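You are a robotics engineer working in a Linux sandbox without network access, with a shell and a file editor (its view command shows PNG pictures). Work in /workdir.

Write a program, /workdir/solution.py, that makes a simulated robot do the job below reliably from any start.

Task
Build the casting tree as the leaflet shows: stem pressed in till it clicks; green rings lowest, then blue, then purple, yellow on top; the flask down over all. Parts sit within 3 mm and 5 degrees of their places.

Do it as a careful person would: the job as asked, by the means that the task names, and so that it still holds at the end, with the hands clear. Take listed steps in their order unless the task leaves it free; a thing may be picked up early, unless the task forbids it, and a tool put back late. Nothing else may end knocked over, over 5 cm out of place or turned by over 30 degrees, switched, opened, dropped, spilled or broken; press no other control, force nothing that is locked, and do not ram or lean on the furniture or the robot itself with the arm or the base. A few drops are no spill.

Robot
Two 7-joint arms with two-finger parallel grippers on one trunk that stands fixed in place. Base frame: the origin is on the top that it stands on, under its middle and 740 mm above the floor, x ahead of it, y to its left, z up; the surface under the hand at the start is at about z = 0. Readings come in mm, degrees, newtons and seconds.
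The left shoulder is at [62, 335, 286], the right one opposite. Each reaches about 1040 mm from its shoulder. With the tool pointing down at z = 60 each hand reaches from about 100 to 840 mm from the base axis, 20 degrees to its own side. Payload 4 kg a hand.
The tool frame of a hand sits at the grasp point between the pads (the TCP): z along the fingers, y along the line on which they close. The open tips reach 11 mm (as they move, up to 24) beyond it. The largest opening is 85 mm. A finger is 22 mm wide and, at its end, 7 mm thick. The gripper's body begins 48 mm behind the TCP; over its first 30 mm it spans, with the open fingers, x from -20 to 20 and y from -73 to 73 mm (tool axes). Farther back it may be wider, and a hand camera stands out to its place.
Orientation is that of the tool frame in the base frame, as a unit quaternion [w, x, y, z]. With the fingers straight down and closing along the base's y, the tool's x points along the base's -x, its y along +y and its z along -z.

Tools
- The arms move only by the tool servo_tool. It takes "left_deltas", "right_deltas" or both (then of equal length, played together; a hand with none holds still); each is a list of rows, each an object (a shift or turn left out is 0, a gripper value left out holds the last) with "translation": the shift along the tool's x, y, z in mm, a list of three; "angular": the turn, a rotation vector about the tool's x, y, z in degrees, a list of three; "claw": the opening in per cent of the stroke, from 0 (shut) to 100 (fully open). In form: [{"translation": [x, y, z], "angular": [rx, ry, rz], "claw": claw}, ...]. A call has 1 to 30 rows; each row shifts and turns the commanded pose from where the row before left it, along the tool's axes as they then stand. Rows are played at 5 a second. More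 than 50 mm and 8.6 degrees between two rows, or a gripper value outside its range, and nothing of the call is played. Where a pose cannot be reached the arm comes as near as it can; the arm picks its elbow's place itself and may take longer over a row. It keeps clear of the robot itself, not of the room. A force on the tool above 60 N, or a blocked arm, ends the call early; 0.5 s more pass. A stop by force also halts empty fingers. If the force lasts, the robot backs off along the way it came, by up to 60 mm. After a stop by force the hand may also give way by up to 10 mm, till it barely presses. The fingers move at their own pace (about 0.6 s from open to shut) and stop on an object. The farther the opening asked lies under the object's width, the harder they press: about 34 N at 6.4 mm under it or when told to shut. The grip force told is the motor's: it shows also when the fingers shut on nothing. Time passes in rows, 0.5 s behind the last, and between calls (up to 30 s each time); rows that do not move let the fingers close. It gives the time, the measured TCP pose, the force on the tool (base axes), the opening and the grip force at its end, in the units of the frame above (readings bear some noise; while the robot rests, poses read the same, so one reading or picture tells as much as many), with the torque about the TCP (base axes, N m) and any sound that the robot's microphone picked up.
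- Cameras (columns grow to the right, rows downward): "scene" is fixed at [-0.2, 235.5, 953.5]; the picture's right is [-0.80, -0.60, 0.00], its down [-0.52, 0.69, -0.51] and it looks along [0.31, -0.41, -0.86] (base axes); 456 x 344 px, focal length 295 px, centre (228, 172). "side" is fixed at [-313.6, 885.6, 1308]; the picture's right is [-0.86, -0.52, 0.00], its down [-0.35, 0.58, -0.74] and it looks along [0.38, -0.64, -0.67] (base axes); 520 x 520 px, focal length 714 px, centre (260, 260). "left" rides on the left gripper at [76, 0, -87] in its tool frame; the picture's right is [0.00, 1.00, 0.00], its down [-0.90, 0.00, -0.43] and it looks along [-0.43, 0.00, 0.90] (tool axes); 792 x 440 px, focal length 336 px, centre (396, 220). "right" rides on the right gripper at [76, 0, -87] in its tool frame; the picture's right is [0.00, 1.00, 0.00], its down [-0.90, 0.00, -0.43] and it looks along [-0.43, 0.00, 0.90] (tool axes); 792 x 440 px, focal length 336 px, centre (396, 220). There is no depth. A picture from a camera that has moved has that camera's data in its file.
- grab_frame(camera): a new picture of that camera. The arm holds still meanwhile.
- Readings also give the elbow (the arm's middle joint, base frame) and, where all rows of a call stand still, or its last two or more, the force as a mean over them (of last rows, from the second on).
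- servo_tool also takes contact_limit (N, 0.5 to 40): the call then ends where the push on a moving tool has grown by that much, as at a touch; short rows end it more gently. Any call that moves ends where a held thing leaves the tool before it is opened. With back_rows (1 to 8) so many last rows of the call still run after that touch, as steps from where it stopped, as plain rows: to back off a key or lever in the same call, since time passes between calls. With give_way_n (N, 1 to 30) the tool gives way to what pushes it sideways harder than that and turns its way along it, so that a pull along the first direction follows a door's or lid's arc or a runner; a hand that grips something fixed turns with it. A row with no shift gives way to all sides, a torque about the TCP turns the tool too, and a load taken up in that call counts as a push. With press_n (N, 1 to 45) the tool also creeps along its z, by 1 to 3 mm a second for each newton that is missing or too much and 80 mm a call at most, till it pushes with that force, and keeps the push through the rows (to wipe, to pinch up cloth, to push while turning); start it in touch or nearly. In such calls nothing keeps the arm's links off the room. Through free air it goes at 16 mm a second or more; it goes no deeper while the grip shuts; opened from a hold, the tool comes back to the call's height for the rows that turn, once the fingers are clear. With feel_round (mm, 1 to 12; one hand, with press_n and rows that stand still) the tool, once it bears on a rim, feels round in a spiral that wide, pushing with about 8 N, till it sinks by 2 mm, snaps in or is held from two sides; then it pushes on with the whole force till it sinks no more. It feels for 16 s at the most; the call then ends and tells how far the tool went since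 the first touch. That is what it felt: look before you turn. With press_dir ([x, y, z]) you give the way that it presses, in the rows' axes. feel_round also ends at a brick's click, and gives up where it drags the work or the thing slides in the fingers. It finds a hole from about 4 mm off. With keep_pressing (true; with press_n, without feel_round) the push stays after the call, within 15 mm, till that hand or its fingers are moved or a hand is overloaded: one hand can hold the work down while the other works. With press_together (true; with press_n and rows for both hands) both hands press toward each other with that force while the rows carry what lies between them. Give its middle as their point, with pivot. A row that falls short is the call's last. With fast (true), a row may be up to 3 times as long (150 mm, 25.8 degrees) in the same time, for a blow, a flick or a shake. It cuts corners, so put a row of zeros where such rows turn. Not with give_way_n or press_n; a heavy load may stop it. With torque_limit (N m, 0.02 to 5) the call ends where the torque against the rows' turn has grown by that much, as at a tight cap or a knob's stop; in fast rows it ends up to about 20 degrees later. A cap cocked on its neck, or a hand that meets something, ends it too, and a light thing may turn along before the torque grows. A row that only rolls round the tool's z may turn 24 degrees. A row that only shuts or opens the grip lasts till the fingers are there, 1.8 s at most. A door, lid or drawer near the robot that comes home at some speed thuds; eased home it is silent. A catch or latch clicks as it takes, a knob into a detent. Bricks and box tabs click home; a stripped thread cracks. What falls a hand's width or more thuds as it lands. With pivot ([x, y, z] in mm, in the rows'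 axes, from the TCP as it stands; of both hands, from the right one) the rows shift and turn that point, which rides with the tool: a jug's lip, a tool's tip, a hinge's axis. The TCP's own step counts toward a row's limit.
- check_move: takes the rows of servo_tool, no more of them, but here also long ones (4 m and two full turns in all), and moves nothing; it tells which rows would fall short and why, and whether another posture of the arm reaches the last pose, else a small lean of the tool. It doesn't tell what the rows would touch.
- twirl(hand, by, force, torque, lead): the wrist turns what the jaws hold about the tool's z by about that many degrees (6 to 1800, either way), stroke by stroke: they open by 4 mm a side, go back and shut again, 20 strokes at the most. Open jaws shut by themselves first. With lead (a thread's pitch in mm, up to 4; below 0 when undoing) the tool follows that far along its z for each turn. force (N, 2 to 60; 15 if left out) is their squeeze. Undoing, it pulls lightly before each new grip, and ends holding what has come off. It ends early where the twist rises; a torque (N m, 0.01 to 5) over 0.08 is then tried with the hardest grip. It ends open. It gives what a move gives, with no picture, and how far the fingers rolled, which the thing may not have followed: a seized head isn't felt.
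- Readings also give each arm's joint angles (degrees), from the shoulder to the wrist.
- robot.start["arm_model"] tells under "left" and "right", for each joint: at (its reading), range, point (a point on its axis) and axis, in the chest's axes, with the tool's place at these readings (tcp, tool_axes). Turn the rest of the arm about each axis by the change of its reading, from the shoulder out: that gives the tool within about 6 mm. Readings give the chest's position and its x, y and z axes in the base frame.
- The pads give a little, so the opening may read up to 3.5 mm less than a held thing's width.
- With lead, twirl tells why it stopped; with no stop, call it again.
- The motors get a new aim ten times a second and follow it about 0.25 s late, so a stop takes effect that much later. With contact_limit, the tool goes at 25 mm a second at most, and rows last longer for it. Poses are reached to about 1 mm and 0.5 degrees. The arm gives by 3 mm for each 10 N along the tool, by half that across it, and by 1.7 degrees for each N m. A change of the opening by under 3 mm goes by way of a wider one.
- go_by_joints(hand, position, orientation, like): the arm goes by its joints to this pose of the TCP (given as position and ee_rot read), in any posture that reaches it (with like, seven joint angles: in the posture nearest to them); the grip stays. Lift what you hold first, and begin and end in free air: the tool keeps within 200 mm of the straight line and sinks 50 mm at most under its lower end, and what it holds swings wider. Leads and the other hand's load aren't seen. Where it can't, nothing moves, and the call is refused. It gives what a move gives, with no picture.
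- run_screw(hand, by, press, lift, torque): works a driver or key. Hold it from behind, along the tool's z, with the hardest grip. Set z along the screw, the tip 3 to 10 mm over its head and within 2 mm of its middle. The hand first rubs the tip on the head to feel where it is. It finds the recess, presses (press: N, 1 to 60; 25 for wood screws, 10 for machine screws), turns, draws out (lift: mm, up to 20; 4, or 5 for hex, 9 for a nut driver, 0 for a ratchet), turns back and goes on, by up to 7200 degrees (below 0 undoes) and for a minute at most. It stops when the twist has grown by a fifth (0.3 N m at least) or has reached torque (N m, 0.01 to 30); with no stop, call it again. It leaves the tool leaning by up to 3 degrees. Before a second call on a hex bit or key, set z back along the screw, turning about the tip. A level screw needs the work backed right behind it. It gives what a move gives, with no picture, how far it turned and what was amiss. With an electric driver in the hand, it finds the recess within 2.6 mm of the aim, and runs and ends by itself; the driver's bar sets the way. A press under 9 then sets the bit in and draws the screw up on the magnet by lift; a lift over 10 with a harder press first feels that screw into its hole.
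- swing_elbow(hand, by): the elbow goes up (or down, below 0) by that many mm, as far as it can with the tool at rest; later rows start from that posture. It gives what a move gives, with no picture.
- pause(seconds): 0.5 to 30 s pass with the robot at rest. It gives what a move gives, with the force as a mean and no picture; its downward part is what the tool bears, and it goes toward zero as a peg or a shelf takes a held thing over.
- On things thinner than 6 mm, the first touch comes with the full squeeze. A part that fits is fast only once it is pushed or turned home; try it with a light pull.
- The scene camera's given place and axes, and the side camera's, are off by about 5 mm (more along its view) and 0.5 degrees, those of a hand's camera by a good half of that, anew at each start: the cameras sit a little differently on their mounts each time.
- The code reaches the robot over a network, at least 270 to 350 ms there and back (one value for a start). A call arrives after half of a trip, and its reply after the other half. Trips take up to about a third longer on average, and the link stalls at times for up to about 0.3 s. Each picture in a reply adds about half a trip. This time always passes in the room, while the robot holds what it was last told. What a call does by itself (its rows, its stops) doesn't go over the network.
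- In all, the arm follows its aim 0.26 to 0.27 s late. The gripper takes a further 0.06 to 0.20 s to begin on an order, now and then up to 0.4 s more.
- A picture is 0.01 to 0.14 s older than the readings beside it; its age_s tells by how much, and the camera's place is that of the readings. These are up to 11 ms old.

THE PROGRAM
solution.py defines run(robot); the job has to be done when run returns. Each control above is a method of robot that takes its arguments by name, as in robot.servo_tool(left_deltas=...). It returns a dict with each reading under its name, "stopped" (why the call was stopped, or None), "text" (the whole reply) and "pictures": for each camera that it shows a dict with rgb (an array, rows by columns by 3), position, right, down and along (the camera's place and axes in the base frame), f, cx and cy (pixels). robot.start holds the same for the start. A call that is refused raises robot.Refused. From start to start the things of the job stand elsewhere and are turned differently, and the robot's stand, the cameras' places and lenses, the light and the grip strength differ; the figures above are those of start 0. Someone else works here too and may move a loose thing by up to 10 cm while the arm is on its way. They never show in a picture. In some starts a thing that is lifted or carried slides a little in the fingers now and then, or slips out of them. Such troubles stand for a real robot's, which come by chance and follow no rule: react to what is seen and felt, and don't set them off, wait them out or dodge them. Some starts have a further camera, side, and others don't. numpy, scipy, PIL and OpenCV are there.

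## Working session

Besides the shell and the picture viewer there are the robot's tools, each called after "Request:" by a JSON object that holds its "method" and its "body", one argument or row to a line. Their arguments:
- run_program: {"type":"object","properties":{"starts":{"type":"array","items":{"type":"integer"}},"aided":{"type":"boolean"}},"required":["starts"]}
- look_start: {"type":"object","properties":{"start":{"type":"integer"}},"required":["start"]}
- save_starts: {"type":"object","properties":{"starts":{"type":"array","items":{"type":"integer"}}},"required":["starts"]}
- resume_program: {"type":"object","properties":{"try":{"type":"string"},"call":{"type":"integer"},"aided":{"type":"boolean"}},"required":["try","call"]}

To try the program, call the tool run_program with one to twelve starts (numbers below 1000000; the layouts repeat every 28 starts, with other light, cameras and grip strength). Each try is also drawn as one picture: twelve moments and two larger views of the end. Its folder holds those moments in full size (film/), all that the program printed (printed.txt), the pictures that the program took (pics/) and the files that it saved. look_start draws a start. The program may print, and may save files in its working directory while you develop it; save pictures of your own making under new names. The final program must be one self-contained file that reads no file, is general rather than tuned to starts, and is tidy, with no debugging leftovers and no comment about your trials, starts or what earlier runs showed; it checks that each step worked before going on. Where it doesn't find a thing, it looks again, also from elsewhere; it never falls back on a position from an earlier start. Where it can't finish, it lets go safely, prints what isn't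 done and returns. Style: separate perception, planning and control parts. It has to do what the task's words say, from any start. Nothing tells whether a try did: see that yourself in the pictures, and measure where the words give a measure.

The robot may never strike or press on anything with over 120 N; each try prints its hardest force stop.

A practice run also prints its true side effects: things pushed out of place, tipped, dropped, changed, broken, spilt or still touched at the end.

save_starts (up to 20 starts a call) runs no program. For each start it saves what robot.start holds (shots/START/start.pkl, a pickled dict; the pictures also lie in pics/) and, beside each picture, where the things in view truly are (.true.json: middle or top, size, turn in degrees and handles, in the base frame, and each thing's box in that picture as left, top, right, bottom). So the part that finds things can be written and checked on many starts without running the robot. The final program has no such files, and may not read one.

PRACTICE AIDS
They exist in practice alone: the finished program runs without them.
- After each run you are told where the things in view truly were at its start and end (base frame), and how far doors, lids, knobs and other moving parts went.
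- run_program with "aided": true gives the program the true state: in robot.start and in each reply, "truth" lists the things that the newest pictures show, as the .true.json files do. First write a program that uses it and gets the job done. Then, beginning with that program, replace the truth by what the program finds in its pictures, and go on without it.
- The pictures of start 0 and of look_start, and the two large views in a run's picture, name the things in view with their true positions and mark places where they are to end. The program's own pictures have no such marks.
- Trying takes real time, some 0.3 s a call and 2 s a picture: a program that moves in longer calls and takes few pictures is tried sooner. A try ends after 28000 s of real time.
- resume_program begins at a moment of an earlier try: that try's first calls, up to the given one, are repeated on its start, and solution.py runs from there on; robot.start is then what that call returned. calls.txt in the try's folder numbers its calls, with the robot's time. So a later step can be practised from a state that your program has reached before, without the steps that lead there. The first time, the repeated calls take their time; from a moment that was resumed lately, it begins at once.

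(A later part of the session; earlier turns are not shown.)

```bash
cd /workdir; cat src/3d_bench.py; sed -n 1,262p src/3c_fit.py
```

```text
# ======================================================================================
# Perception: what is known about the bench
# ======================================================================================

class Thing:
    """A part of the job. Its place is "loose", "held", "built" (where it belongs) or "askew" (badly built in)."""

    def __init__(self, kind, pose, place="loose"):
        self.kind, self.pose, self.place = kind, pose, place
        self.home, self.tries = None, 0

    @property
    def skin(self):
        return self.pose(SHAPES[self.kind].skin)

    @property
    def lying(self):
        return self.pose.axis[2] < 0.55

    @property
    def racked(self):
        return self.kind in RINGS and self.pose.axis[2] > 0.95 and abs(self.pose.p[2] - RACKED_HEIGHT) < 4


class Bench:
    """The things that have been found, and the heights of whatever else stands around."""

    def __init__(self, things=(), heights=None):
        self.things, self.heights = list(things), heights
        self.unconfirmed, self.racks = [], []

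    def without(self, thing):
        return Bench([other for other in self.things if other is not thing], self.heights)

    def all(self, kind, place=None):
        return [thing for thing in self.things if thing.kind == kind and place in (None, thing.place)]

    def one(self, kind):
        return next(iter(self.all(kind)), None)

    def missing(self):
        return [kind for kind, count in COUNTS.items() if len(self.all(kind)) < count]

    def undone(self):
        """The kinds of parts that are not all built in, in the order in which they are due."""
        return [kind for kind in ORDER if len(self.all(kind, "built")) < COUNTS[kind]]

    def rings_beside(self, things):
        return [ring for kind in RINGS for ring in self.all(kind, "loose") if ring not in things
                and any(np.linalg.norm(ring.pose.p - thing.pose.p) < 40 for thing in things)]

    def times_unconfirmed(self, pose):
        """How often a closer look has failed to show a thing that seemed to be here."""
        return sum(np.linalg.norm(pose.p - place) < 20 for place in self.unconfirmed)

    def in_doubt(self):
        """Whether something is missing, or has only been found where a closer look did not show it."""
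        return bool(self.missing()) or any(self.times_unconfirmed(thing.pose) for thing in self.things
                                           if thing.place == "loose")

    def take_stock(self, views):
        """Finds anew all that is neither built in nor held."""
        before = self.things
        self.things = [thing for thing in before if thing.place in ("built", "held")
                       or thing.place == "askew" and self.times_unconfirmed(thing.pose) < 3]
        for kind in sorted(COUNTS, key=lambda kind: kind != "flask"):
            if kind in self.missing():
                self.find(kind, views, [thing.pose.p for thing in before if thing.kind == kind])
            if kind == "flask" and self.one(kind):
                views = [view.masked(self.one(kind).pose(SHAPES[kind].corners * 1.05)) for view in views]
        self.map_heights(views)

    def find(self, kind, views, last_seen):
        """Adds the likeliest fits: things mostly stay where they were, unless a close look has shown otherwise."""
        def likelihood(found):
            stayed = any(np.linalg.norm(found.pose.p - place) < 6 for place in last_seen)
            return found.quality + 0.1 * stayed - 0.25 * self.times_unconfirmed(found.pose)

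        wanted = COUNTS[kind] - len(self.all(kind))
        fits = find_rings(kind, views, wanted) if kind in RINGS else FINDERS[kind](views)
        fits = sorted((found for found in fits if found.quality > (0.25 if kind in RINGS else 0.4)), key=likelihood)
        self.things += [Thing(kind, found.pose, "built" if kind == "base" else "loose") for found in fits[-wanted:]]

    def map_heights(self, views):
        """Maps what stands around, but for the known things and the racks, whose shapes and heights tell more."""
        self.heights = ndimage.grey_opening(ndimage.grey_closing(carve(views), 3), 2)
        self.lower([[50, 320], [50, -320]], 130, RACK_TOP + 1)
        self.racks += [thing.pose.p for thing in self.things if thing.racked]
        if self.racks:
            self.lower(self.racks, 80, RACK_TOP + 1, RACKED_HEIGHT + 95)
        self.lean_leaflet()
        for thing in self.things:
            skin = thing.skin
            lowest, highest = skin[:, 2].min(), skin[:, 2].max()
            if thing.kind not in RINGS:
                inside = np.linspace(skin.mean(0), skin[::7], 6).reshape(-1, 3)
                self.lower(np.r_[skin, inside], 16, 0, highest + 80 if thing.kind == "stem" else np.inf)
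            elif not thing.racked:
                self.lower(skin, 9, min(lowest, RACK_TOP + 1) * (lowest > 5), highest + 80)

    def lean_leaflet(self):
        """Carving leaves the leaflet upright. Its slope is reckoned with where a ring has rolled up to its foot."""
        ground, labels = bench_grid(CELL), ndimage.label(self.heights > RACK_TOP + 1)[0]
        rings = [thing.pose.p for thing in self.things if thing.kind in RINGS and thing.lying]
        for label in range(1, labels.max() + 1):
            blob = labels == label
            if rings and np.ptp(ground[blob, 1]) > 0.9 * LEAFLET_WIDTH > np.ptp(ground[blob, 0]):
                if cKDTree(ground[blob]).query(rings)[0].min() < 50:
                    slope = LEAFLET_SLOPE * (np.cumsum(blob, 0) + 1) * CELL
                    self.heights[blob] = np.minimum(self.heights, slope)[blob]

    def lower(self, spots, reach, level, tallest=np.inf):
        """Takes the heights around the spots down to a level, unless they tell of something tall."""
        away = cKDTree(np.asarray(spots)[:, :2]).query(bench_grid(CELL)[..., :2], distance_upper_bound=reach)[0]
        near = (away < reach) & (self.heights < tallest)
        self.heights[near] = self.heights[near].clip(0, level)


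def free_spots(bench, thing):
    """Places on the bench with much room around, away from the things that are still to be reached."""
    ground = bench_grid(CELL)
    others = [other for other in bench.things if other is not thing]
    room = np.minimum(ndimage.distance_transform_edt(np.pad(bench.heights == 0, 1))[1:-1, 1:-1] * CELL,
                      cKDTree(np.concatenate([other.skin[::5, :2] for other in others])).query(ground[..., :2])[0])
    needed = [other.pose.p[:2] for other in others if other.place == "loose" or other.kind == "base"]
    score = room.clip(0, 110) + 0.3 * cKDTree(needed).query(ground[..., :2])[0].clip(0, 260)
    way = np.linalg.norm((ground - thing.pose.p)[..., :2], axis=-1)
    score -= 0.06 * way + (60 if thing.kind == "flask" else 20) * (way < 110)
    handy = np.all(np.abs(ground[..., :2] - [340, -140]) < [200, 345], -1)
    least_room, spacing, count = (75, 24, 7) if thing.kind == "flask" else (45, 12, 4)
    return peaks(ground, score * handy * (room > least_room), spacing, 0, count)


GOOD = 0.45


def locate(thing, views):
    """The fit of a loose thing in close views, if it is still about where it was."""
    slack = np.array([3, 3, 1, 3, 3, 8.0] if thing.pose.axis[2] < 0.98 else [3, 3, 0.5, 1, 1, 8.0])
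    slack[5] *= thing.kind != "flask"
    found = fit(thing.kind, thing.pose, views, slack, reaches=(6, 4, 2, 1.5, 1.5))
    flat = abs(thing.pose.R[2, 1]) > 0.97
    if thing.kind in RINGS and thing.place == "loose" and (found.quality < 0.65 or flat):
        resting = ring_at(thing.kind, thing.pose.p, views, 5)
        found = resting if resting.quality > found.quality + (-0.1 if flat else 0.05) else found
    good = found.quality > (0.3 if thing.kind == "flask" else GOOD)
    return found if good and np.linalg.norm(found.pose.p - thing.pose.p) < 9 else None


def has_gone(flask, view, base):
    """Whether the picture shows the flask's place well, and not behind the tree, but not the flask."""
    behind = distances(base.pose(UP * 120), view.pose.p, flask.pose(-UP * 50)) < 75
    if behind or view.pose.inverse()(flask.pose(SHAPES["flask"].corners))[:, 2].min() < 40:
        return False
    shown = len(outline_edges("flask", flask.pose, view, 2)[0])
    return shown > 170 and fit("flask", flask.pose, [view], RESTING * [2, 2, 2, 2, 2, 0]).quality < 0.22


def locate_held(kind, hold, view):
    """The fit of a held thing, as its pose in the tool frame. It may have slid or swung between the pads."""
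    expected, axes = view.tool @ hold, view.tool.R
    if kind == "flask":
        best = Fit(expected, 0.0, None)
        for slide in (0, 7, -7, 14):
            if best.quality < 0.72:
                other = fit(kind, expected.shifted(slide * view.tool.axis), [view], np.array([4, 1, 3, 1.5, 3, 0]),
                            axes, reaches=(14, 8, 4, 2, 1.5, 1.5))
                best = other if other.quality > best.quality + 0.05 else best
    else:
        slack = np.array([1.5, 0.3, 1.5, 3, 5, 3] if kind in RINGS else [1.5, 0.3, 1.5, 1, 3, 5])
        best = fit(kind, expected, [view], slack, axes, reaches=(6, 4, 2, 1.5, 1.5))
        for wider in (2.5, 5):
            if best.quality < 0.65:
                spread = slack * [wider, 1, wider, 2, wider, 2]
                start = search(kind, [expected], [view], spread, axes)
                other = fit(kind, expected, [view], spread, axes, start)
                best = other if other.quality > best.quality + 0.05 else best
    return best._replace(pose=view.tool.inverse() @ best.pose)


def seated(home):
    """How a ring rests in its socket: those on the side sag outward in the play that they have."""
    outward = 0 if home.axis[2] > 0.95 else np.sign(home.R[2, 1])
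    return home @ Pose(-UP * PEG_TIP, turn(EAST * 5 * outward)) @ Pose(UP * (PEG_TIP + 0.3))


def judge_ring(kind, home, views):
    """The fit of a ring that was put into its socket, and whether it sits right."""
    expected = seated(home)
    found = fit(kind, expected, views, np.array([1, 1, 1, 3, 3, 5]), expected.R, reaches=(5, 3, 1.5, 1.5))
    if found.quality < 0.55:
        spread = np.array([3, 3, 4, 6, 6, 25])
        other = fit(kind, search(kind, [expected], views, spread, expected.R), views, spread, expected.R)
        found = other if other.quality > found.quality + 0.1 else found
    offset = min((expected.offset_to(found.pose @ spun(yaw)) for yaw in (0, 180)), key=lambda o: abs(o[5]))
    return found, abs(offset[2]) < 2.2 and np.linalg.norm(offset[:2]) < 4.5 and abs(offset[5]) < 3.2


# ======================================================================================
# Perception: poses of known shapes
# ======================================================================================

Fit = namedtuple("Fit", "pose quality doubt")


def best_first(fits):
    return sorted(fits, key=lambda found: -found.quality)


def moved(pose, change, axes):
    """The pose shifted along and turned about the given axes, through its own origin."""
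    return Pose(pose.p + axes @ change[:3], turn(axes @ change[3:]) @ pose.R)


def facing(views, point, most=6):
    """The nearest views that show the point."""
    return sorted((view for view in views if view.shows(point)), key=lambda view: view.distance(point))[:most]


def search(kind, guesses, views, spread, axes=np.eye(3)):
    """The pose near one of the guesses at which the shape lies on its own colour and covers it best."""
    rng, shape, windows = np.random.default_rng(0), SHAPES[kind], []
    skin = shape.skin[rng.permutation(len(shape.skin))[:120]]
    p, R = np.array([pose.p for pose in guesses]), np.array([pose.R for pose in guesses])
    middle = (p + R @ shape.middle).mean(0)
    for view in views:
        scale = view.focal / view.distance(middle)
        half = int(scale * (1.3 * shape.radius + 2 * max(spread[:3]))) + 2
        corner = np.round(view.project(middle)) - half
        tint = sample(view.tint(kind), np.mgrid[:2 * half, :2 * half].T + corner)
        spots = np.argwhere(tint.T > 0.5).astype(np.float32)
        windows.append((view, scale, corner, tint, spots[rng.permutation(len(spots))[:50]]))
    for share in (1, 0.7, 0.5, 0.35, 0.25, 0.15, 0.1):
        parents = np.resize(np.arange(len(p)), max(200, 8 * len(p)))
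        changes = rng.normal(size=(len(parents), 6)) * spread * share
        changes[:len(p)] = 0
        p, R = p[parents] + changes[:, :3] @ axes.T, turn(changes[:, 3:] @ axes.T) @ R[parents]
        points, score = skin @ R.transpose(0, 2, 1) + p[:, None], np.zeros(len(p))
        for view, scale, corner, tint, spots in windows:
            pixels = (view.project(points) - corner).astype(np.float32)
            blur = np.clip(0.4 * share * max(spread[:3]) * scale, 0.7, 12)
            score += sample(cv2.GaussianBlur(tint, (0, 0), blur), pixels).mean(1)
            if len(spots) > 5:
                squares = np.concatenate([((part ** 2).sum(2)[..., None] - 2 * part @ spots.T).min(1)
                                          for part in np.array_split(pixels, len(p) // 50)]) + (spots ** 2).sum(1)
                score += np.exp(-squares / (0.16 * shape.radius * scale) ** 2).mean(1)
        best = np.argsort(-score)[:int(25 * share) + 3]
        p, R = p[best], R[best]
    return Pose(p[0], R[0])


def outline_edges(kind, pose, view, reach):
    """The outline's points that the view shows, their normals, where their edges are, and which are clear."""
    points, normals = outline(SHAPES[kind], pose, view)
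    shown = view.shows(pose(points))
    points, normals = points[shown], normals[shown]
    tint = None if kind == "flask" else view.tint(kind)
    edges = (points, normals, *find_edges(view, tint, view.project(pose(points)), normals, reach))
    if kind != "flask":
        return edges
    body = points[:, 2] < -10
    return [np.concatenate([side[body], rim]) for side, rim in zip(edges, rim_edges(pose, view, reach))]


def rim_edges(pose, view, reach):
    """The same for the flask's upper rim: from afar a thin bright line, from close by the end of the dark inside."""
    close = view.distance(pose.p) < 190
    points = circle(MOUTH_RADIUS if close else RIM_RADIUS, 0, 240)
    pixels = view.project(pose(points))
    normals = unit(view.project(pose(points * 1.01)) - pixels)
    along = unit(np.roll(pixels, -1, 0) - np.roll(pixels, 1, 0))
    normals = unit(normals - along * (normals * along).sum(1, keepdims=True))
    steps = np.arange(-reach - 5, reach + 5.01, 0.25)
    profile = np.log(sample(view.image, pixels[:, None] + normals[:, None] * steps[:, None]).mean(-1) + 10)
    half = np.clip(view.focal / np.linalg.norm(pose(points) - view.pose.p, axis=1), 1, 2.5)[:, None, None]

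    def brightness(offset, width):
        weights = np.exp(-((steps - steps[20:-20, None] - offset) / width) ** 2)
        return (weights * profile[:, None]).sum(-1) / weights.sum(-1)

    if close:
        rise, inside = brightness(0.7, 0.7) - brightness(-0.7, 0.7), brightness(-3, 1.5)
        score = np.tanh(5 * rise) - 2 * (inside - inside.min(1, keepdims=True))
        score[rise < ndimage.maximum_filter1d(rise, 7, axis=1)] = -1
    else:
        score = 10 * (brightness(0, half) - np.maximum(brightness(-2 * half, half), brightness(2 * half, half)))
    found = pixels + normals * steps[20:-20][score.argmax(1), None]
    shown = view.shows(pose(points))
    return points[shown], normals[shown], found[shown], score.max(1)[shown] > 0.4


def fit(kind, pose, views, slack, axes=np.eye(3), start=None, reaches=(4, 2.5, 1.5, 1.5)):
    """Fits the shape's outline to the views. Slack is how far it may plausibly be off the given pose.

    Quality is the share of the outline that is confirmed; doubt is the spread left in the six numbers.
    """
    change, slack = np.zeros(7), np.r_[slack, 0.3] + 1e-4
    if start is not None:
        change[:6] = np.r_[(start.p - pose.p) @ axes, turn_vector(start.R @ pose.R.T) @ axes]

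    def errors(change):
        at = moved(pose, change[:6], axes)
        return np.concatenate([((view.project(at(points)) - found) * normals).sum(1) + change[6]
                               for view, (points, normals, found, _) in zip(views, edges)])

    for reach in reaches:
        edges = [outline_edges(kind, moved(pose, change[:6], axes), view, reach) for view in views]
        clear = np.concatenate([edge[3] for edge in edges] + [np.zeros(0, bool)])
        if clear.sum() < 12:
            return Fit(pose, 0.0, slack[:6])
        change, error, doubt = settle(errors, change, slack, 0.25 * reach, clear)
    return Fit(moved(pose, change[:6], axes), float(np.mean(clear & (np.abs(error) < 0.8))), doubt[:6])


# ======================================================================================
# Perception: finding the things on the bench
# ======================================================================================

RESTING = np.array([1, 1, 0.05, 0.002, 0.002, 1.0])
CELL, CEILING = 5.0, 275.0


def bench_grid(cell, z=0.0):
    xs, ys = np.meshgrid(*[np.arange(low, high, cell) for low, high in BENCH.T], indexing="ij")
    return np.stack([xs, ys, np.full_like(xs, z)], -1)


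def sweep(kind, views, z, pattern, cell=2.5):
    """Scores for a level pattern (a function of the radius) at height z, all over the bench."""
    grid = bench_grid(cell, z)
    radii = np.hypot(*np.mgrid[-36:37, -36:37]) * cell
    kernel = pattern(radii).astype(np.float32)
    kernel = np.where(kernel > 0, kernel / kernel[kernel > 0].sum(), kernel / max(-kernel[kernel < 0].sum(), 1e-6))
    total, count = 0, 1.0
    for view in views:
        pixels = view.project(grid)
        shown = sample(view.unhidden, pixels)
        weight = cv2.filter2D(shown, -1, kernel.clip(0)) ** 4
        total = total + weight * np.sqrt(cv2.filter2D(sample(view.tint(kind), pixels) * shown, -1, kernel).clip(0))
        count = count + weight
    return grid, total / count


def peaks(grid, scores, apart, least, most):
    """The places of the highest scores, each the highest within so many cells."""
    top = (scores == ndimage.maximum_filter(scores, 2 * apart + 1)) & (scores > least)
    return grid[top][np.argsort(-scores[top])[:most]]


def tumbled(kind, place, views, reach):
    """The best fit of a thing that has its middle near a place and is turned in any way.

    The bulk of a thing misleads the search, so where that has been found, each way of its axis gets its own try.
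    So free a fit also suits what is no part at all, and its quality counts for less.
    """
    def attempt(turns, middle, spread):
        start = search(kind, [Pose(middle - R @ shape.middle, R) for R in turns], views, spread)
        found = fit(kind, start, views, spread)
        return found._replace(quality=(found.quality - 0.14) * (found.pose(shape.skin)[:, 2].min() > -6))

    shape = SHAPES[kind]
    ways = [[turn(UP * yaw) @ turn(EAST * tilt) @ turn(UP * roll) for roll in range(0, 180, 20)]
            for tilt, step in ((90, 40), (125, 45), (60, 60), (160, 120)) for yaw in range(0, 360, step)]
    start = search(kind, [Pose(place, R) for way in ways for R in way], views, np.repeat([reach, 12], 3))
    bulk = fit(kind, start, views, np.repeat([reach, 12], 3))
    fits = [bulk._replace(quality=0.0)]
    for way in sorted(ways, key=lambda way: -way[0][:, 2] @ bulk.pose.axis) if bulk.quality > 0.27 else ():
        fits.append(attempt(way, bulk.pose(shape.middle), np.repeat([reach / 2, 10], 3)))
        if fits[-1].quality > 0.63:
            break
    return best_first(fits)[0]


def ring_at(kind, place, views, reach=4.0):
    """The best fit of a ring near a place: upright in a rack, lying flat, or as it has come to rest after a fall."""
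    tilt, height = LYING[kind]
    level = min((0, RACK_TOP, BASE_FLOOR), key=lambda z: abs(z + height - place[2]))
    flat = [spun(yaw, np.r_[place[:2], level + height]) @ Pose(R=turn(EAST * tilt)) for yaw in range(0, 360, 20)]
    upright = [spun(yaw, np.r_[place[:2], RACKED_HEIGHT]) for yaw in range(0, 180, 20)]
    spread, fits = np.array([reach, reach, 0.4, 0.45, 0.45, 12]), []
    for guesses in (upright, flat) if place[2] > RACK_TOP + 10 else (flat,):
        start = search(kind, guesses, views, spread * [1, 1, 0.5, 0.5, 0.5, 1])
        fits.append(fit(kind, start, views, spread, reaches=(2.5, 1.5, 1.5)))
        if fits[-1].quality > 0.6:
            return fits[-1]
    return best_first(fits + [tumbled(kind, place, views, reach)])[0]


def find_rings(kind, views, most):
    """Fits of the rings of one colour, the best first."""
    sweeps = [sweep(kind, views, z, lambda r: (r < 14) * 1.0 - (np.abs(r - 21) < 3)) for z in (4, 19, RACKED_HEIGHT)]
    grids, scores = map(np.array, zip(*sweeps))
    level = scores.argmax(0)[None]
    grid = np.take_along_axis(grids, level[..., None], 0)[0]
    places = peaks(grid, scores.max(0), 7, 0.12, most + 3)
    fits = [ring_at(kind, place, facing(views, place)) for place in places]
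    kept = []
    for found in best_first(fits):
        if all(np.linalg.norm(found.pose.p - other.pose.p) > 12 for other in kept):
            kept.append(found)
    return kept


def stem_at(place, views):
    """The best fit of the stem near a place: standing on its foot, lying if the place is low, or propped."""
    if place[2] > 40:
        spread = np.array([5, 5, 0.3, 0.2, 0.2, 10])
        guesses = [spun(yaw, np.r_[place[:2], -STEM_FOOT]) for yaw in range(0, 90, 15)]
    else:
        spread = np.array([7, 7, 4, 6, 6, 6])
        guesses = [spun(yaw, place) @ Pose(R=turn(EAST * tilt)) @ spun(roll, -SHAPES["stem"].middle)
                   for yaw in range(0, 360, 15) for tilt, roll in ((81, 0), (90, 22), (90, 45), (90, 68))]
    found = fit("stem", search("stem", guesses, views, spread), views, spread)
    return found if found.quality > 0.55 else best_first([found, tumbled("stem", place, views, 12)])[0]


def find_stem(views):
    sweeps, fits = [sweep("stem", views, z, lambda r: (r < 14) * 1.0) for z in (60, 19)], []
    for place in np.concatenate([peaks(grid, scores, 12, 0.2, 3) for grid, scores in sweeps]):
        fits.append(stem_at(place, facing(views, place)))
        if fits[-1].quality > 0.65:
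            break
    return best_first(fits)


def find_base(views):
    fits = []
    for place in peaks(*sweep("base", views, 40, lambda r: (r < 55) * 1.0 - (np.abs(r - 76) < 8)), 20, 0.3, 3):
        near = facing(views, place)
        first = fit("base", Pose(place * [1, 1, 0]), near, RESTING * 10, reaches=(10, 5, 2)).pose
        tabs = np.concatenate([box((-8, 8), (y, y + 6), (4, 4)) for y in (-66, 60)])
        darkness = [sum(sample(1 - view.tint("wood"), view.project(spun(yaw, first.p)(tabs))).sum() for view in near)
                    for yaw in range(0, 180, 3)]
        fits.append(fit("base", spun(3 * np.argmax(darkness), first.p), near, RESTING * 5))
    return best_first(fits)


def find_flask(views):
    pattern = lambda r: (np.abs(r - FLASK_RADIUS) < 2) * 1.0 - (np.abs(np.abs(r - FLASK_RADIUS) - 7) < 2)
    fits = [fit("flask", Pose(place), facing(views, place), RESTING * [5, 5, 5, 5, 5, 0])
            for place in peaks(*sweep("flask", views, FLASK_HEIGHT, pattern), 10, 0.1, 3)]
    return best_first(fits)


FINDERS = {"base": find_base, "stem": find_stem, "flask": find_flask}


def carve(views):
    """Heights under which unknown things may stand: what lies before visible bench is free."""
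    ground = bench_grid(CELL).astype(np.float32)
    heights = np.full(ground.shape[:2], CEILING)
    for view in views:
        bench = np.maximum.reduce([view.tint(kind) for kind in ("wood", "yellow")]) > 0.5
        bench = cv2.erode((bench * view.unhidden).astype(np.float32), np.ones((4, 4)))
        for z in np.arange(0, min(CEILING, view.pose.p[2] - 40), 6.0):
            open_ = heights > z
            heights[open_] = np.where(sample(bench, view.project(ground[open_] + UP * z)) > 0.9, z, heights[open_])
    return heights
```

```bash
cd /workdir; cat src/4b_plan.py; cat src/2_models.py
```

```text
def tool_centres(poses, balls):
    return np.array([pose(balls[:, :3]) for pose in poses])


def load_balls(kind, hold):
    """Balls on a held thing, in the tool frame."""
    skin = SHAPES[kind].skin
    size = SHAPES[kind].radius / 6
    points = skin[np.unique(np.round(skin / size), axis=0, return_index=True)[1]]
    return np.c_[hold(points), np.full(len(points), size / 3)]


class Scene:
    """The obstacles, apart from one thing that is being handled."""

    def __init__(self, bench, handled=None):
        self.heights = bench.heights
        ground, lowest = bench_grid(CELL), ndimage.minimum_filter(bench.heights, 3)
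        clouds = [ground[(lowest < z) & (z < self.heights)] + UP * z for z in np.arange(3, CEILING, 6)]
        clouds.append((ground + UP * self.heights[..., None])[self.heights > 0])
        points = np.concatenate(clouds + [thing.skin for thing in bench.things
                                          if thing is not handled and thing.place != "held"])
        self.floor, self.spot = 0.0, np.zeros(3)
        if handled is not None and handled.lying and handled.place == "loose":
            self.floor, self.spot = handled.skin[:, 2].min(), handled.pose.p
            points = points[(np.linalg.norm(points - self.spot, axis=1) > 45) | (points[:, 2] > self.floor + 5)]
        self.points = cKDTree(points)

    def clearance(self, poses, balls, most=16.0):
        """The least room around the balls at each tool pose. Fingertips may come close to what they pick from."""
        centres, radii = tool_centres(poses, balls), balls[:, 3]
        room = np.empty(centres.shape[:2])
        for group in (radii < 8, (radii >= 8) & (radii < 20), radii >= 20):
            reach = most + radii[group].max(initial=0)
            room[:, group] = self.points.query(centres[:, group], distance_upper_bound=reach)[0] - radii[group]
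        cells = np.round((centres[..., :2] - BENCH[0]) / CELL).astype(int).clip(0, np.array(self.heights.shape) - 1)
        room[centres[..., 2] < self.heights[cells[..., 0], cells[..., 1]] - 3] = -9
        floor = np.where(np.linalg.norm(centres - self.spot, axis=-1) < 45, self.floor, 0)
        room = np.minimum(room, (centres[..., 2] - radii - floor) * np.where(radii < 4, 6, 1) + (radii < 4) * 6)
        return room.min(1).clip(None, most)

    def room_along(self, ways, balls):
        """The least clearance on each of several equally long lists of poses."""
        room = np.full(len(ways), 16.0)
        for stage in zip(*ways):
            open_ = np.flatnonzero(room > LEAST_ROOM)
            if len(open_):
                room[open_] = np.minimum(room[open_], self.clearance([stage[i] for i in open_], balls))
        return room

    def lets_pass(self, corners, balls):
        """Whether a way has ample room, or near its ends as much as they have themselves."""
        ends = [corners[0], corners[-1]]
        poses = [row for a, b in zip(corners, corners[1:]) for row in straight(a, b, 12)] or ends
        free = np.array([min(np.linalg.norm((pose.p - end.p)[:2]) + 3 * pose.apart(end)[1] for end in ends)
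                         for pose in poses])
        least = min(self.clearance(ends, balls).min(), 2.0) - 1
        return np.all(self.clearance(poses, balls, 25) >= np.minimum(least + 0.4 * free, 22))


LEAST_ROOM = 0.8
HANGING = turn(unit([1, 1, 0]) * 180)
WIDTHS = {"stem": 9.5, "green": 22.8, "blue": 22.7, "purple": 22.2, "yellow": 23.6, "flask": 3.7}
BAND_WIDTHS = {"green": 8.0, "blue": 6.8, "purple": 4.5, "yellow": 9.0}
STANDOFFS = {"stem": 34.0, "green": 30.0, "blue": 30.0, "purple": 30.0, "yellow": 30.0, "flask": 172.0}
HOVER = 45.0
REACH_AHEAD = 600.0
SIGHT_LINE = np.c_[np.linspace(CAMERA_MOUNT.p, [8, 0, 20], 30), np.full(30, 3.0)]

Grip = namedtuple("Grip", "pose hold width cost")
Plan = namedtuple("Plan", "arm grip target cost")


def opening(width):
    """How far apart the fingers stand when they come to a grip of this width, or leave it."""
    return next(gap for widest, gap in ((7, 20.0), (15, 24.0), (30, 31.0), (np.inf, 53.0)) if width < widest)


def alike(kind, pose):
    """The poses in which a thing looks and fits the same."""
    return [pose @ spun(yaw) for yaw in range(0, 360, {"stem": 90, "flask": 15}.get(kind, 180))]


def backed(tool, distance):
    return tool.shifted(-distance * tool.axis)


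def aloft(tool):
    """The pose over this one from which the hand comes down."""
    return tool.shifted(UP * max(30, FLASK_HEIGHT + 55 - tool.p[2]))


def grips(thing):
    """Ways to hold a thing: one of its alike poses, that pose in the tool frame, the width held, and a cost."""
    if thing.lying:
        return lying_grips(thing)
    if thing.kind == "flask":
        holds = [(Pose([0, side * (FLASK_RADIUS - 1), -depth], HANGING), cost)
                 for side in (1, -1) for depth, cost in ((4, 0), (-3, 0.5))]
    elif thing.kind == "stem":
        holds = [(Pose([0, 0, 17.5], turn(NORTH * lean) @ HANGING @ turn(UP * yaw)), abs(lean) / 15)
                 for lean in (0, 15, -12, 30, 45) for yaw in (0, 22.5, 45, 67.5)]
    else:
        holds = [(Pose([x, 0, z], turn(NORTH * lean) @ HANGING), ((lean - 22) / 22) ** 2 + abs(x) / 8 + (z - 17) / 5)
                 for lean in (2, 12, 22, 32, 42, 55, 70) for x, z in ((0, 17), (0, 19), (4, 18.5), (-4, 18.5))]
    width = WIDTHS[thing.kind]
    return [Grip(pose, hold, width, cost) for pose in alike(thing.kind, thing.pose) for hold, cost in holds]


def pinches(thing):
    """Where the pads can close on a lying thing: a point, their line, the width held, and a cost.

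    A ring is best held across its band. Held by the band's faces, the peg or its ends, it can only be laid down anew.
    """
    pose, width = thing.pose, WIDTHS[thing.kind]
    level = turn(UP * heading(pose.axis)) @ NORTH
    if thing.kind not in RINGS:
        return [(pose.p, level, width, 0)]
    hole = pose.R[:, 1]
    found = [(pose.p, pose.R @ turn(NORTH * twist) @ EAST, width, abs(twist) / 12) for twist in (0, 16, -16, 32, -32)]
    found += [(pose.p + rise * (UP - hole * hole[2]), hole, BAND_WIDTHS[thing.kind], 3 + rise / 5) for rise in (0, 10)]
    found += [(pose(-UP * 24), turn(UP * yaw) @ level, PEG_WIDTH, 5) for yaw in (0, 45, 90, 135)
              if yaw == 0 or pose.axis[2] < -0.95]
    top = SHAPES[thing.kind].corners[:, 2].max()
    found.append((pose(UP * (top - PEG_TIP) / 2), pose.axis, top + PEG_TIP, 7))
    return [(point, line * np.copysign(1, line @ level), *rest) for point, line, *rest in found if abs(line[2]) < 0.6]


def lying_grips(thing):
    """The pads take a lying thing with their lowest corners, which stay just off its support."""
    found, support = [], thing.skin[:, 2].min()
    sides = [(1, lean) for lean in (48, 38, 28, 15, 0, -15, -30)] + [(-1, lean) for lean in (-15, 0, 15, 30)]
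    lists = (0, 6, -6) if thing.kind in RINGS else (0,)
    for (point, line, width, cost), (side, lean), list_ in itertools.product(pinches(thing), sides, lists):
        slope = 8 * round(np.degrees(np.arcsin(side * line[2])) / 8)
        R = pointing_down(point, heading(side * line) - 90).R @ turn(-EAST * slope) @ turn(NORTH * lean)
        R = R @ turn(EAST * list_)
        down = -R[2]
        corner = np.array([6 * np.clip(4 * down[0], -1, 1), 0, min(18.8, fingertip(width) - 5)])
        beyond = max(0, 5.8 + max(21, width / 2) * abs(down[1]) - (point[2] - support))
        if beyond < 6:
            hold = Pose(corner + unit(down * [1, 0, 1]) * beyond + (thing.pose.p - point) @ R, R.T @ thing.pose.R)
            found.append(Grip(thing.pose, hold, width, cost + (side < 0) + abs(list_) / 3))
    return found


def way_out(thing):
    """The step that takes a thing clear of where it stands."""
    return UP * 30 if thing.lying or thing.kind not in RINGS else thing.pose.axis * 24


def pick_way(thing, grip):
    tool = grip.pose @ grip.hold.inverse()
    hover = backed(tool, HOVER)
    lifted = tool.shifted(way_out(thing))
    return [tool, backed(tool, 10), backed(tool, 25), hover, tool.toward(lifted, 0.5), lifted, aloft(hover)]


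def place_way(kind, hold, target):
    tool = target @ hold.inverse()
    before = tool.shifted(approach(kind, target))
    return [tool, backed(tool, 10), backed(tool, 25), backed(tool, HOVER), tool.toward(before, 0.5), before,
            aloft(before)]


def approach(kind, target):
    """The step from a target out to where the way in begins."""
    return (target.axis if target.axis[2] > 0.55 else UP) * STANDOFFS[kind]


def way_costs(scene, ways, widths, arms):
    """For each arm and way, what speaks against it: little room, slack or sight, a leaning tool, earlier failures."""
    costs = np.full((len(arms), len(ways)), np.inf)
    leans = np.array([angle_between(way[0].axis, -UP) for way in ways])
    room = np.zeros(len(ways))
    for width in set(widths):
        group, shut = np.flatnonzero((leans < 96) & np.equal(widths, width)), hand_balls(width)
        balls = np.r_[hand_balls(opening(width)), shut[shut[:, 3] < 4]]
        room[group] = scene.room_along([ways[i] for i in group], balls)
    chosen, room = np.flatnonzero(room > LEAST_ROOM), room[room > LEAST_ROOM]
    for row, arm in zip(costs, arms if len(chosen) else []):
        joints, slack = arm.chain.solve([ways[i][0] for i in chosen])
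        for stage in (3, -1):
            others, more = arm.chain.solve([ways[i][stage] for i in chosen], joints, 14)
            slack = np.minimum(slack, np.where(np.abs(others - joints).max(1) < 120, more, -1))
        aside = np.array([max(0, -arm.side * ways[i][0].p[1] - 100) for i in chosen])
        failed = np.array([sum(much_the_same(ways[i][3], pose) for pose in arm.failures) for i in chosen])
        blind = scene.clearance([ways[i][5] for i in chosen], SIGHT_LINE) < 0
        cost = 7 / room + 10 / slack.clip(1) + (leans[chosen] / 45) ** 2 + aside / 150 + 4 * failed + 5 * blind
        row[chosen] = np.where(slack > 3, cost, np.inf)
    return costs


def much_the_same(a, b):
    return np.linalg.norm((a.p - b.p)[:2]) < 40 and a.apart(b)[1] < 14


def plan_transfer(bench, thing, targets, arms, options=None):
    """The best plan for moving a thing to any of the targets, if there is one."""
    return min(filter(None, plan_each(bench, thing, targets, arms, options)), key=lambda plan: plan.cost, default=None)


def plan_next(bench, things, targets, arms):
    """Shares out the targets among the things, and returns the easiest of these moves as (thing, plan)."""
    plans = [plan_each(bench, thing, targets, arms) for thing in things]
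    costs = np.array([[min(plan.cost, 29) if plan else 30 for plan in row] for row in plans])
    i, j = min(zip(*linear_sum_assignment(costs)), key=lambda pair: costs[pair])
    return (things[i], plans[i][j]) if plans[i][j] else None


def plan_putting_by(bench, things, arms):
    """The easiest move of one of the things to a resting place, as (thing, plan), if there is one."""
    choices = [(thing, plan_transfer(bench, thing, resting_places(bench, thing, arms), arms)) for thing in things]
    return min((choice for choice in choices if choice[1]), key=lambda choice: choice[1].cost, default=None)


def plan_clearing(bench, flask, things, targets, arms):
    """A move of the flask to where it no longer keeps the things from their targets, as (flask, plan), if any."""
    def helps(*poses):
        after = Bench(bench.without(flask).things + [Thing("flask", pose) for pose in poses], bench.heights)
        return plan_next(after, things, targets, arms)

    places = [(pose, cost) for pose, cost in resting_places(bench, flask, arms) if helps(pose)] if helps() else []
    plan = plan_transfer(bench, flask, places, arms)
    return (flask, plan) if plan else None


def plan_each(bench, thing, targets, arms, options=None):
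    """For each target (pose, cost), the best arm and grip (of the options, if given) for moving a thing there."""
    if not targets:
        return []
    scene, options = Scene(bench, thing), options or grips(thing)
    if thing.place == "held":
        first = np.zeros((len(arms), len(options)))
    else:
        first = way_costs(scene, [pick_way(thing, grip) for grip in options], [grip.width for grip in options], arms)
        first += [grip.cost for grip in options]
        first += [[0.0 if arm.busy else 0.5] for arm in arms]
    keys = [np.r_[grip.hold.p, grip.hold.R.ravel()].round(2).tobytes() for grip in options]
    ranked = [i for i in np.argsort(first.min(0)) if np.isfinite(first[:, i].min())]
    best = list({keys[i]: options[i] for i in ranked}.items())[:max(12, 150 // len(targets))]
    if not best:
        return [None] * len(targets)
    plans = []
    for target, cost in targets:
        ends = [(key, grip, pose) for key, grip in best for pose in alike(thing.kind, target)]
        widths = np.array([grip.width for _, grip, _ in ends])
        second = way_costs(scene, [place_way(thing.kind, grip.hold, pose) for _, grip, pose in ends], widths, arms)
        second[:, (widths != WIDTHS[thing.kind]) & (target.p[2] > BASE_LIP)] = np.inf
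        same = np.array(keys, object)[:, None] == np.array([key for key, _, _ in ends], object)
        total = np.where(same, first[:, :, None] + second[:, None] + cost, np.inf)
        a, g, e = np.unravel_index(total.argmin(), total.shape)
        plans.append(Plan(arms[a], options[g], ends[e][2], total[a, g, e]) if np.isfinite(total.min()) else None)
    return plans


def plan_routes(scene, chain, joints, start, goal, balls, step, detours):
    """Yields lists of rows that lead from start up, and across by way of the joints, to above the goal.

    Loose things may have been moved, so all but short ways pass higher than the tallest of them stands.
    Detours come last; they rise aslant, for where the arm cannot go straight up.
    """
    final, slack = chain.solve([goal])
    hanging = max(pose.p[2] - (pose(balls[:, :3])[:, 2] - balls[:, 3]).min() for pose in (start, goal))
    lowest = hanging + (FLASK_HEIGHT + 15 if scene else CEILING + 20)
    distance, angle = start.apart(goal)
    heights = ([0] if scene and distance + 3 * angle < 70 else []) + [lowest + 40 * k for k in (0, 1, 2, 3, 4, -1)]
    ways = [(0 * UP, height) for height in heights]
    if detours:
        ways += [(spun(yaw)(EAST * far), lowest + 20) for far in (80, 170) for yaw in range(0, 360, 45)]
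    for aside, height in ways if slack[0] > 0 else ():
        first, joints_a = rise(chain, start.shifted(aside), joints, height)
        last, joints_b = rise(chain, goal, final[0], height)
        ahead = max(REACH_AHEAD, foremost(first, balls), foremost(last, balls))
        dense = [pose.shifted(-EAST * max(0, foremost(pose, balls) - ahead))
                 for pose in chain.poses(np.linspace(joints_a, joints_b, 150))]
        corners = [start, first]
        for pose, after in zip(dense[1:], dense[2:]):
            distance, angle = corners[-1].apart(after)
            if distance > step or angle > 7.5:
                corners.append(pose)
        corners.append(last)
        if scene is None or scene.lets_pass(corners + [goal], balls):
            yield [row for a, b in zip(corners, corners[1:]) for row in straight(a, b, step + 2)]


def rise(chain, pose, joints, height):
    """The pose lifted as near to the height as the arm gets, and the posture there."""
    poses = [pose.shifted(UP * lift) for lift in np.linspace(max(0, height - pose.p[2]), 0, 8)]
    postures, slack = chain.solve(poses, joints, 25)
    best = np.argmax(np.r_[slack[:-1] > 2, True])
    return poses[best], postures[best]


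def foremost(pose, balls):
    return (pose(balls[:, :3])[:, 0] + balls[:, 3]).max()


def homes(bench, kind):
    """The targets, still empty, where things of this kind belong."""
    base, stem = bench.one("base").pose, bench.one("stem")
    tree = stem.pose if stem and stem.place == "built" else base @ Pose(UP * STEM_SEAT)
    if kind in RINGS:
        poses = [tree @ mouth @ Pose(UP * (PEG_TIP - SOCKET_DEPTH)) for mouth in socket_mouths(kind)]
    elif kind == "flask":
        poses = [Pose(np.r_[tree(SHAPES["stem"].middle)[:2], BASE_FLOOR + FLASK_HEIGHT])]
    else:
        poses = [tree]
    if kind == "yellow":
        poses = [min((poses[0] @ spun(yaw) for yaw in (0, 90)), key=lambda pose: abs(pose.R[:, 0] @ base.R[:, 1]))]
    taken = [thing.pose.p for thing in bench.things
             if thing.place in ("built", "askew") and (thing.kind == kind or {thing.kind, kind} <= set(RINGS))]
    return [(pose, 0.0) for pose in poses if all(np.linalg.norm(pose.p - other) > 12 for other in taken)]


def resting_places(bench, thing, arms):
    """Targets for putting a thing by, to take it with a new grip.

    A ring that is due is best stood in the top socket; on the bench it is let go aslant, so that it sinks down flat.
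    """
    spots = free_spots(bench, thing)
    if thing.kind not in RINGS:
        return [(Pose(spot + UP * (FLASK_HEIGHT if thing.kind == "flask" else -STEM_FOOT)), rank / 2)
                for rank, spot in enumerate(spots)]
    (tilt, height), others = LYING[thing.kind], bench.without(thing)
    tops = homes(others, "yellow")
    if thing.kind != "yellow":
        tops = [(top @ spun(yaw), 0.0) for top, _ in tops for yaw in (0, 45, 90, 135)]
    targets = list(tops) if thing.kind == bench.undone()[0] != "yellow" else []
    for spot, yaw in itertools.product(spots[:2], range(0, 360, 90)):
        there = Thing(thing.kind, spun(yaw, spot + UP * height) @ Pose(R=turn(EAST * tilt)))
        plain = [grip for grip in lying_grips(there) if grip.cost == 0]
        onward = plan_transfer(others, there, tops, arms, plain)
        for raised, rolled in itertools.product((0, 20, 40, -40), (0, 55, -55)):
            R = there.pose.R @ turn(-EAST * raised) @ turn(UP * rolled)
            pose = Pose(spot + UP * ((11 if rolled else 3) - (SHAPES[thing.kind].skin @ R[2]).min()), R)
            targets.append((pose, abs(raised) / 15 + abs(rolled) / 20 + (onward.cost + 10 if onward else 50)))
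    return targets


# ======================================================================================
# Models of the things and of the robot
# ======================================================================================

class Shape:
    """A union of convex pieces, each spanned by two cross-sections of equally many points."""

    def __init__(self, pieces, spacing=1.6):
        self.pieces = pieces
        self.corners = np.concatenate(pieces)
        skin = []
        for piece in pieces:
            a, b = np.split(piece, 2)
            steps = int(np.linalg.norm(b - a, axis=1).max() / spacing) + 2
            skin.append(np.linspace(a, b, steps).reshape(-1, 3))
        skin = np.concatenate(skin)
        self.skin = skin[np.unique(np.round(skin / spacing), axis=0, return_index=True)[1]]
        self.middle = self.skin.mean(0)
        self.radius = np.linalg.norm(self.skin - self.middle, axis=1).max()


def circle(radius, z, count=32):
    angles = np.arange(count) * 2 * np.pi / count
    return np.c_[radius * np.cos(angles), radius * np.sin(angles), np.full(count, z)]


def cone(z0, r0, z1, r1, count=32):
    return np.r_[circle(r0, z0, count), circle(r1, z1, count)]


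def box(xs, ys, zs):
    return np.array([[x, y, z] for z in zs for x in xs for y in ys], float)


# A ring's frame: origin in the middle of the band, the peg along -z, the finger hole along y.
RING_BORE, RING_TOP, PEG_TIP, PEG_WIDTH = 9.5, 13.5, 31.0, 3.76
RACK_TOP = 15.0
RACKED_HEIGHT = 35.0
LYING = {"green": (85.5, 4.3), "blue": (90.0, 3.4), "purple": (88.0, 3.0), "yellow": (83.4, 5.5)}  # tilt, height


def ring_shape(thick, wide, bevel, swell=(1, 1), head=None):
    """thick and wide give the band at the peg and at the top; swell says how late it grows."""
    angles = np.linspace(0, 2 * np.pi, 33)
    height = (1 + np.cos(angles)) / 2
    outer = RING_BORE + thick[0] + (thick[1] - thick[0]) * height ** swell[0]
    half = (wide[0] + (wide[1] - wide[0]) * height ** swell[1]) / 2
    inner = np.full_like(outer, RING_BORE)
    r = np.stack([inner, inner + bevel, outer - bevel, outer] * 2, 1)
    y = np.stack([half - bevel, half, half, half - bevel], 1)
    y = np.c_[y, -y]
    sections = np.stack([r * np.sin(angles)[:, None], y, np.minimum(r * np.cos(angles)[:, None], RING_TOP)], -1)
    pieces = [np.r_[a, b] for a, b in zip(sections, sections[1:])]
    pieces.append(cone(0.25 - PEG_TIP, PEG_WIDTH / 2, 0.3 - outer[16], PEG_WIDTH / 2, 16))
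    if head:
        pieces.append(cone(outer[0] - 0.5, head[0], head[2], head[1], 16))
    return Shape(pieces)


# The stem's frame: origin in the middle of the grip on its top tube, x along a side of its foot.
STEM_FOOT = -109.5
STEM_TOP = 6.4
SOCKET_LEAN = 41.0
SOCKET_DEPTH = 11.0
TIERS = {"green": (-69.2, 45), "blue": (-42.3, 0), "purple": (-15.3, 45)}


def socket_mouths(colour):
    """Poses of the mouths for one colour in the stem's frame: z out of the hole, x level."""
    if colour == "yellow":
        return [Pose(UP * STEM_TOP)]
    height, first = TIERS[colour]
    mouth = Pose([0, -15.85, height], turn(EAST * SOCKET_LEAN))
    return [spun(first + yaw) @ mouth for yaw in (0, 90, 180, 270)]


def stem_shape():
    profile = [(-93.4, 11.7), (-85.3, 6.45), (-12.0, 6.45), (-6.2, 4.9)]
    pieces = [cone(*a, *b) for a, b in zip(profile, profile[1:])]
    pieces += [cone(-6.2, 4.54, STEM_TOP, 4.54), box((-4.9, 4.9), (-4.9, 4.9), (STEM_FOOT, -93.4))]
    pieces += [mouth(cone(-17, 4.5, 0, 4.5, 24)) for tier in TIERS for mouth in socket_mouths(tier)]
    return Shape(pieces, 2.4)


# The base's frame: origin on the table under its middle, the two tabs along y.
BASE_FLOOR, BASE_LIP, BASE_RADIUS = 34.0, 46.0, 58.0
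STEM_SEAT = 38.0 - STEM_FOOT
STEM_HOLE_DEPTH = 16.0

# The flask's frame: origin in the middle of its upper rim.
FLASK_RADIUS, RIM_RADIUS, MOUTH_RADIUS, FLASK_HEIGHT = 50.5, 50.0, 49.2, 152.0

# The leaflet faces the robot and leans back from it.
LEAFLET_WIDTH, LEAFLET_SLOPE = 420.0, 1.4

RINGS = ("green", "blue", "purple", "yellow")
ORDER = ("stem", *RINGS, "flask")
COUNTS = {"base": 1, "stem": 1, "green": 4, "blue": 4, "purple": 4, "yellow": 1, "flask": 1}
SHAPES = {
    "green": ring_shape((1.7, 4.8), (5.1, 10.65), 1.04, (4.55, 4.55)),
    "blue": ring_shape((1.9, 1.75), (6.8, 6.9), 0.53),
    "purple": ring_shape((1.5, 1.65), (3.6, 3.6), 0.25, head=(2.53, 3.43, 13.6)),
    "yellow": ring_shape((1.98, 4.94), (5.76, 12.6), 0.9, (4.57, 4.78)),
    "stem": stem_shape(),
    "base": Shape([cone(26.5, BASE_RADIUS, BASE_LIP, BASE_RADIUS, 96), cone(0, 50, 26.5, 50, 96),
                   cone(BASE_FLOOR, 51.6, BASE_LIP, 54, 96), cone(BASE_FLOOR, 51, BASE_FLOOR, 21, 96),
                   cone(BASE_FLOOR, 21, 54, 12.3)]
                  + [box((-12, 12), (y, y + 4), (0, 4)) for y in (-68, -64, -60, -56, 52, 56, 60, 64)], 3),
    "flask": Shape([cone(-FLASK_HEIGHT, FLASK_RADIUS, 0, FLASK_RADIUS, 96)], 3),
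}

# The hand, in the tool frame.
CAMERA_MOUNT = Pose([76, 0, -87], np.c_[NORTH, unit([-0.9032, 0, -0.4292]), unit([-0.4292, 0, 0.9032])])
STROKE = 85.0
PAD_HALF_WIDTH = 11.0
HAND_CORE = np.array([[0, 0, 0, 25], [81, 0, -105, 30]] + [[0, 0, z, 46] for z in (-80, -140, -200, -255)], float)

# The rest of the robot: the arms' links, and the mast between the arms that carries the scene camera.
LINK_RADIUS = 52.0
MAST = [(np.zeros(3), np.array([-190.0, -25, 900]), 28.0), (np.zeros(3), UP * 90, 48.0)]


def fingertip(gap):
    """How far the fingers reach beyond the tool's origin at this opening."""
    return 24.3 - 13.0 * ((gap / 2 - 4) / 38.7) ** 2


def pad_shape(gap):
    """The two pads with their rounded corners."""
    tip, arc = fingertip(gap), np.radians(np.linspace(0, 90, 5))
    face = [(side * (5.94 + 5.06 * np.cos(a)), tip - 5.06 + 5.06 * np.sin(a)) for side in (1, -1) for a in arc]
    face += [(PAD_HALF_WIDTH, tip - 37.5), (-PAD_HALF_WIDTH, tip - 37.5)]
    return Shape([np.array([[x, side * y, z] for y in (gap / 2, gap / 2 + 6.44) for x, z in face])
                  for side in (1, -1)], 20)


def finger_blocks(gap):
    """Convex blocks that enclose the fingers, for masking them in pictures."""
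    half, tip = gap / 2, fingertip(gap)
    finger = [box((-11, 11), (half, half + 7), (tip - 38, tip)),
              box((-9, 9), (half, half + 14), (tip - 44, tip - 5)),
              np.r_[box((-18, 18), (half + 1, half + 32), (tip - 56, tip - 41)),
                    box((-19, 19), (half / 3, 75), (-66, -64))]]
    return finger + [block * [1, -1, 1] for block in finger]


def hand_balls(gap):
    """Balls (x, y, z, radius) that enclose the hand; all but the pads' include a margin."""
    half, tip = gap / 2, fingertip(gap)
    finger = [(x, half + 3.3, tip - back, 3.6) for x in (-7.4, 0, 7.4) for back in (3.6, 10, 17, 24, 32)]
    finger += [(x, half + 8, tip - back, 5.5) for x in (-4, 4) for back in (11, 20, 29, 37)]
    finger += [(x, half + out, tip - 48, 10) for x in (-6, 6) for out in (10, 22)]
    for share in (0.3, 0.65, 1.0):
        z = tip - 48 - share * (38 + gap / 12)
        finger += [(x, half + 22 + share * (29 - 0.66 * half), z, 13) for x in (-7, 7)]
        finger += [(x, half + 10 + share * (2 - half), z, 12) for x in (-10, 10)]
    body = [(0, y, -78, 24) for y in (-26, 0, 26)] + [(0, 0, z, 44) for z in (-125, -160, -200, -240, -280)]
    body += [(x, y, -108, 14) for x, y, _ in circle(28, 0, 8)]
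    body += [(-45, y, z, 17) for y in (-9, 9) for z in (-91, -112)]
    body += [(81, 0, -99, 25), (55, 0, -116, 14)] + [(62, y, -153, 26) for y in (-28, 0, 28)]
    return np.array(finger + [(x, -y, z, r) for x, y, z, r in finger] + body, float)
```

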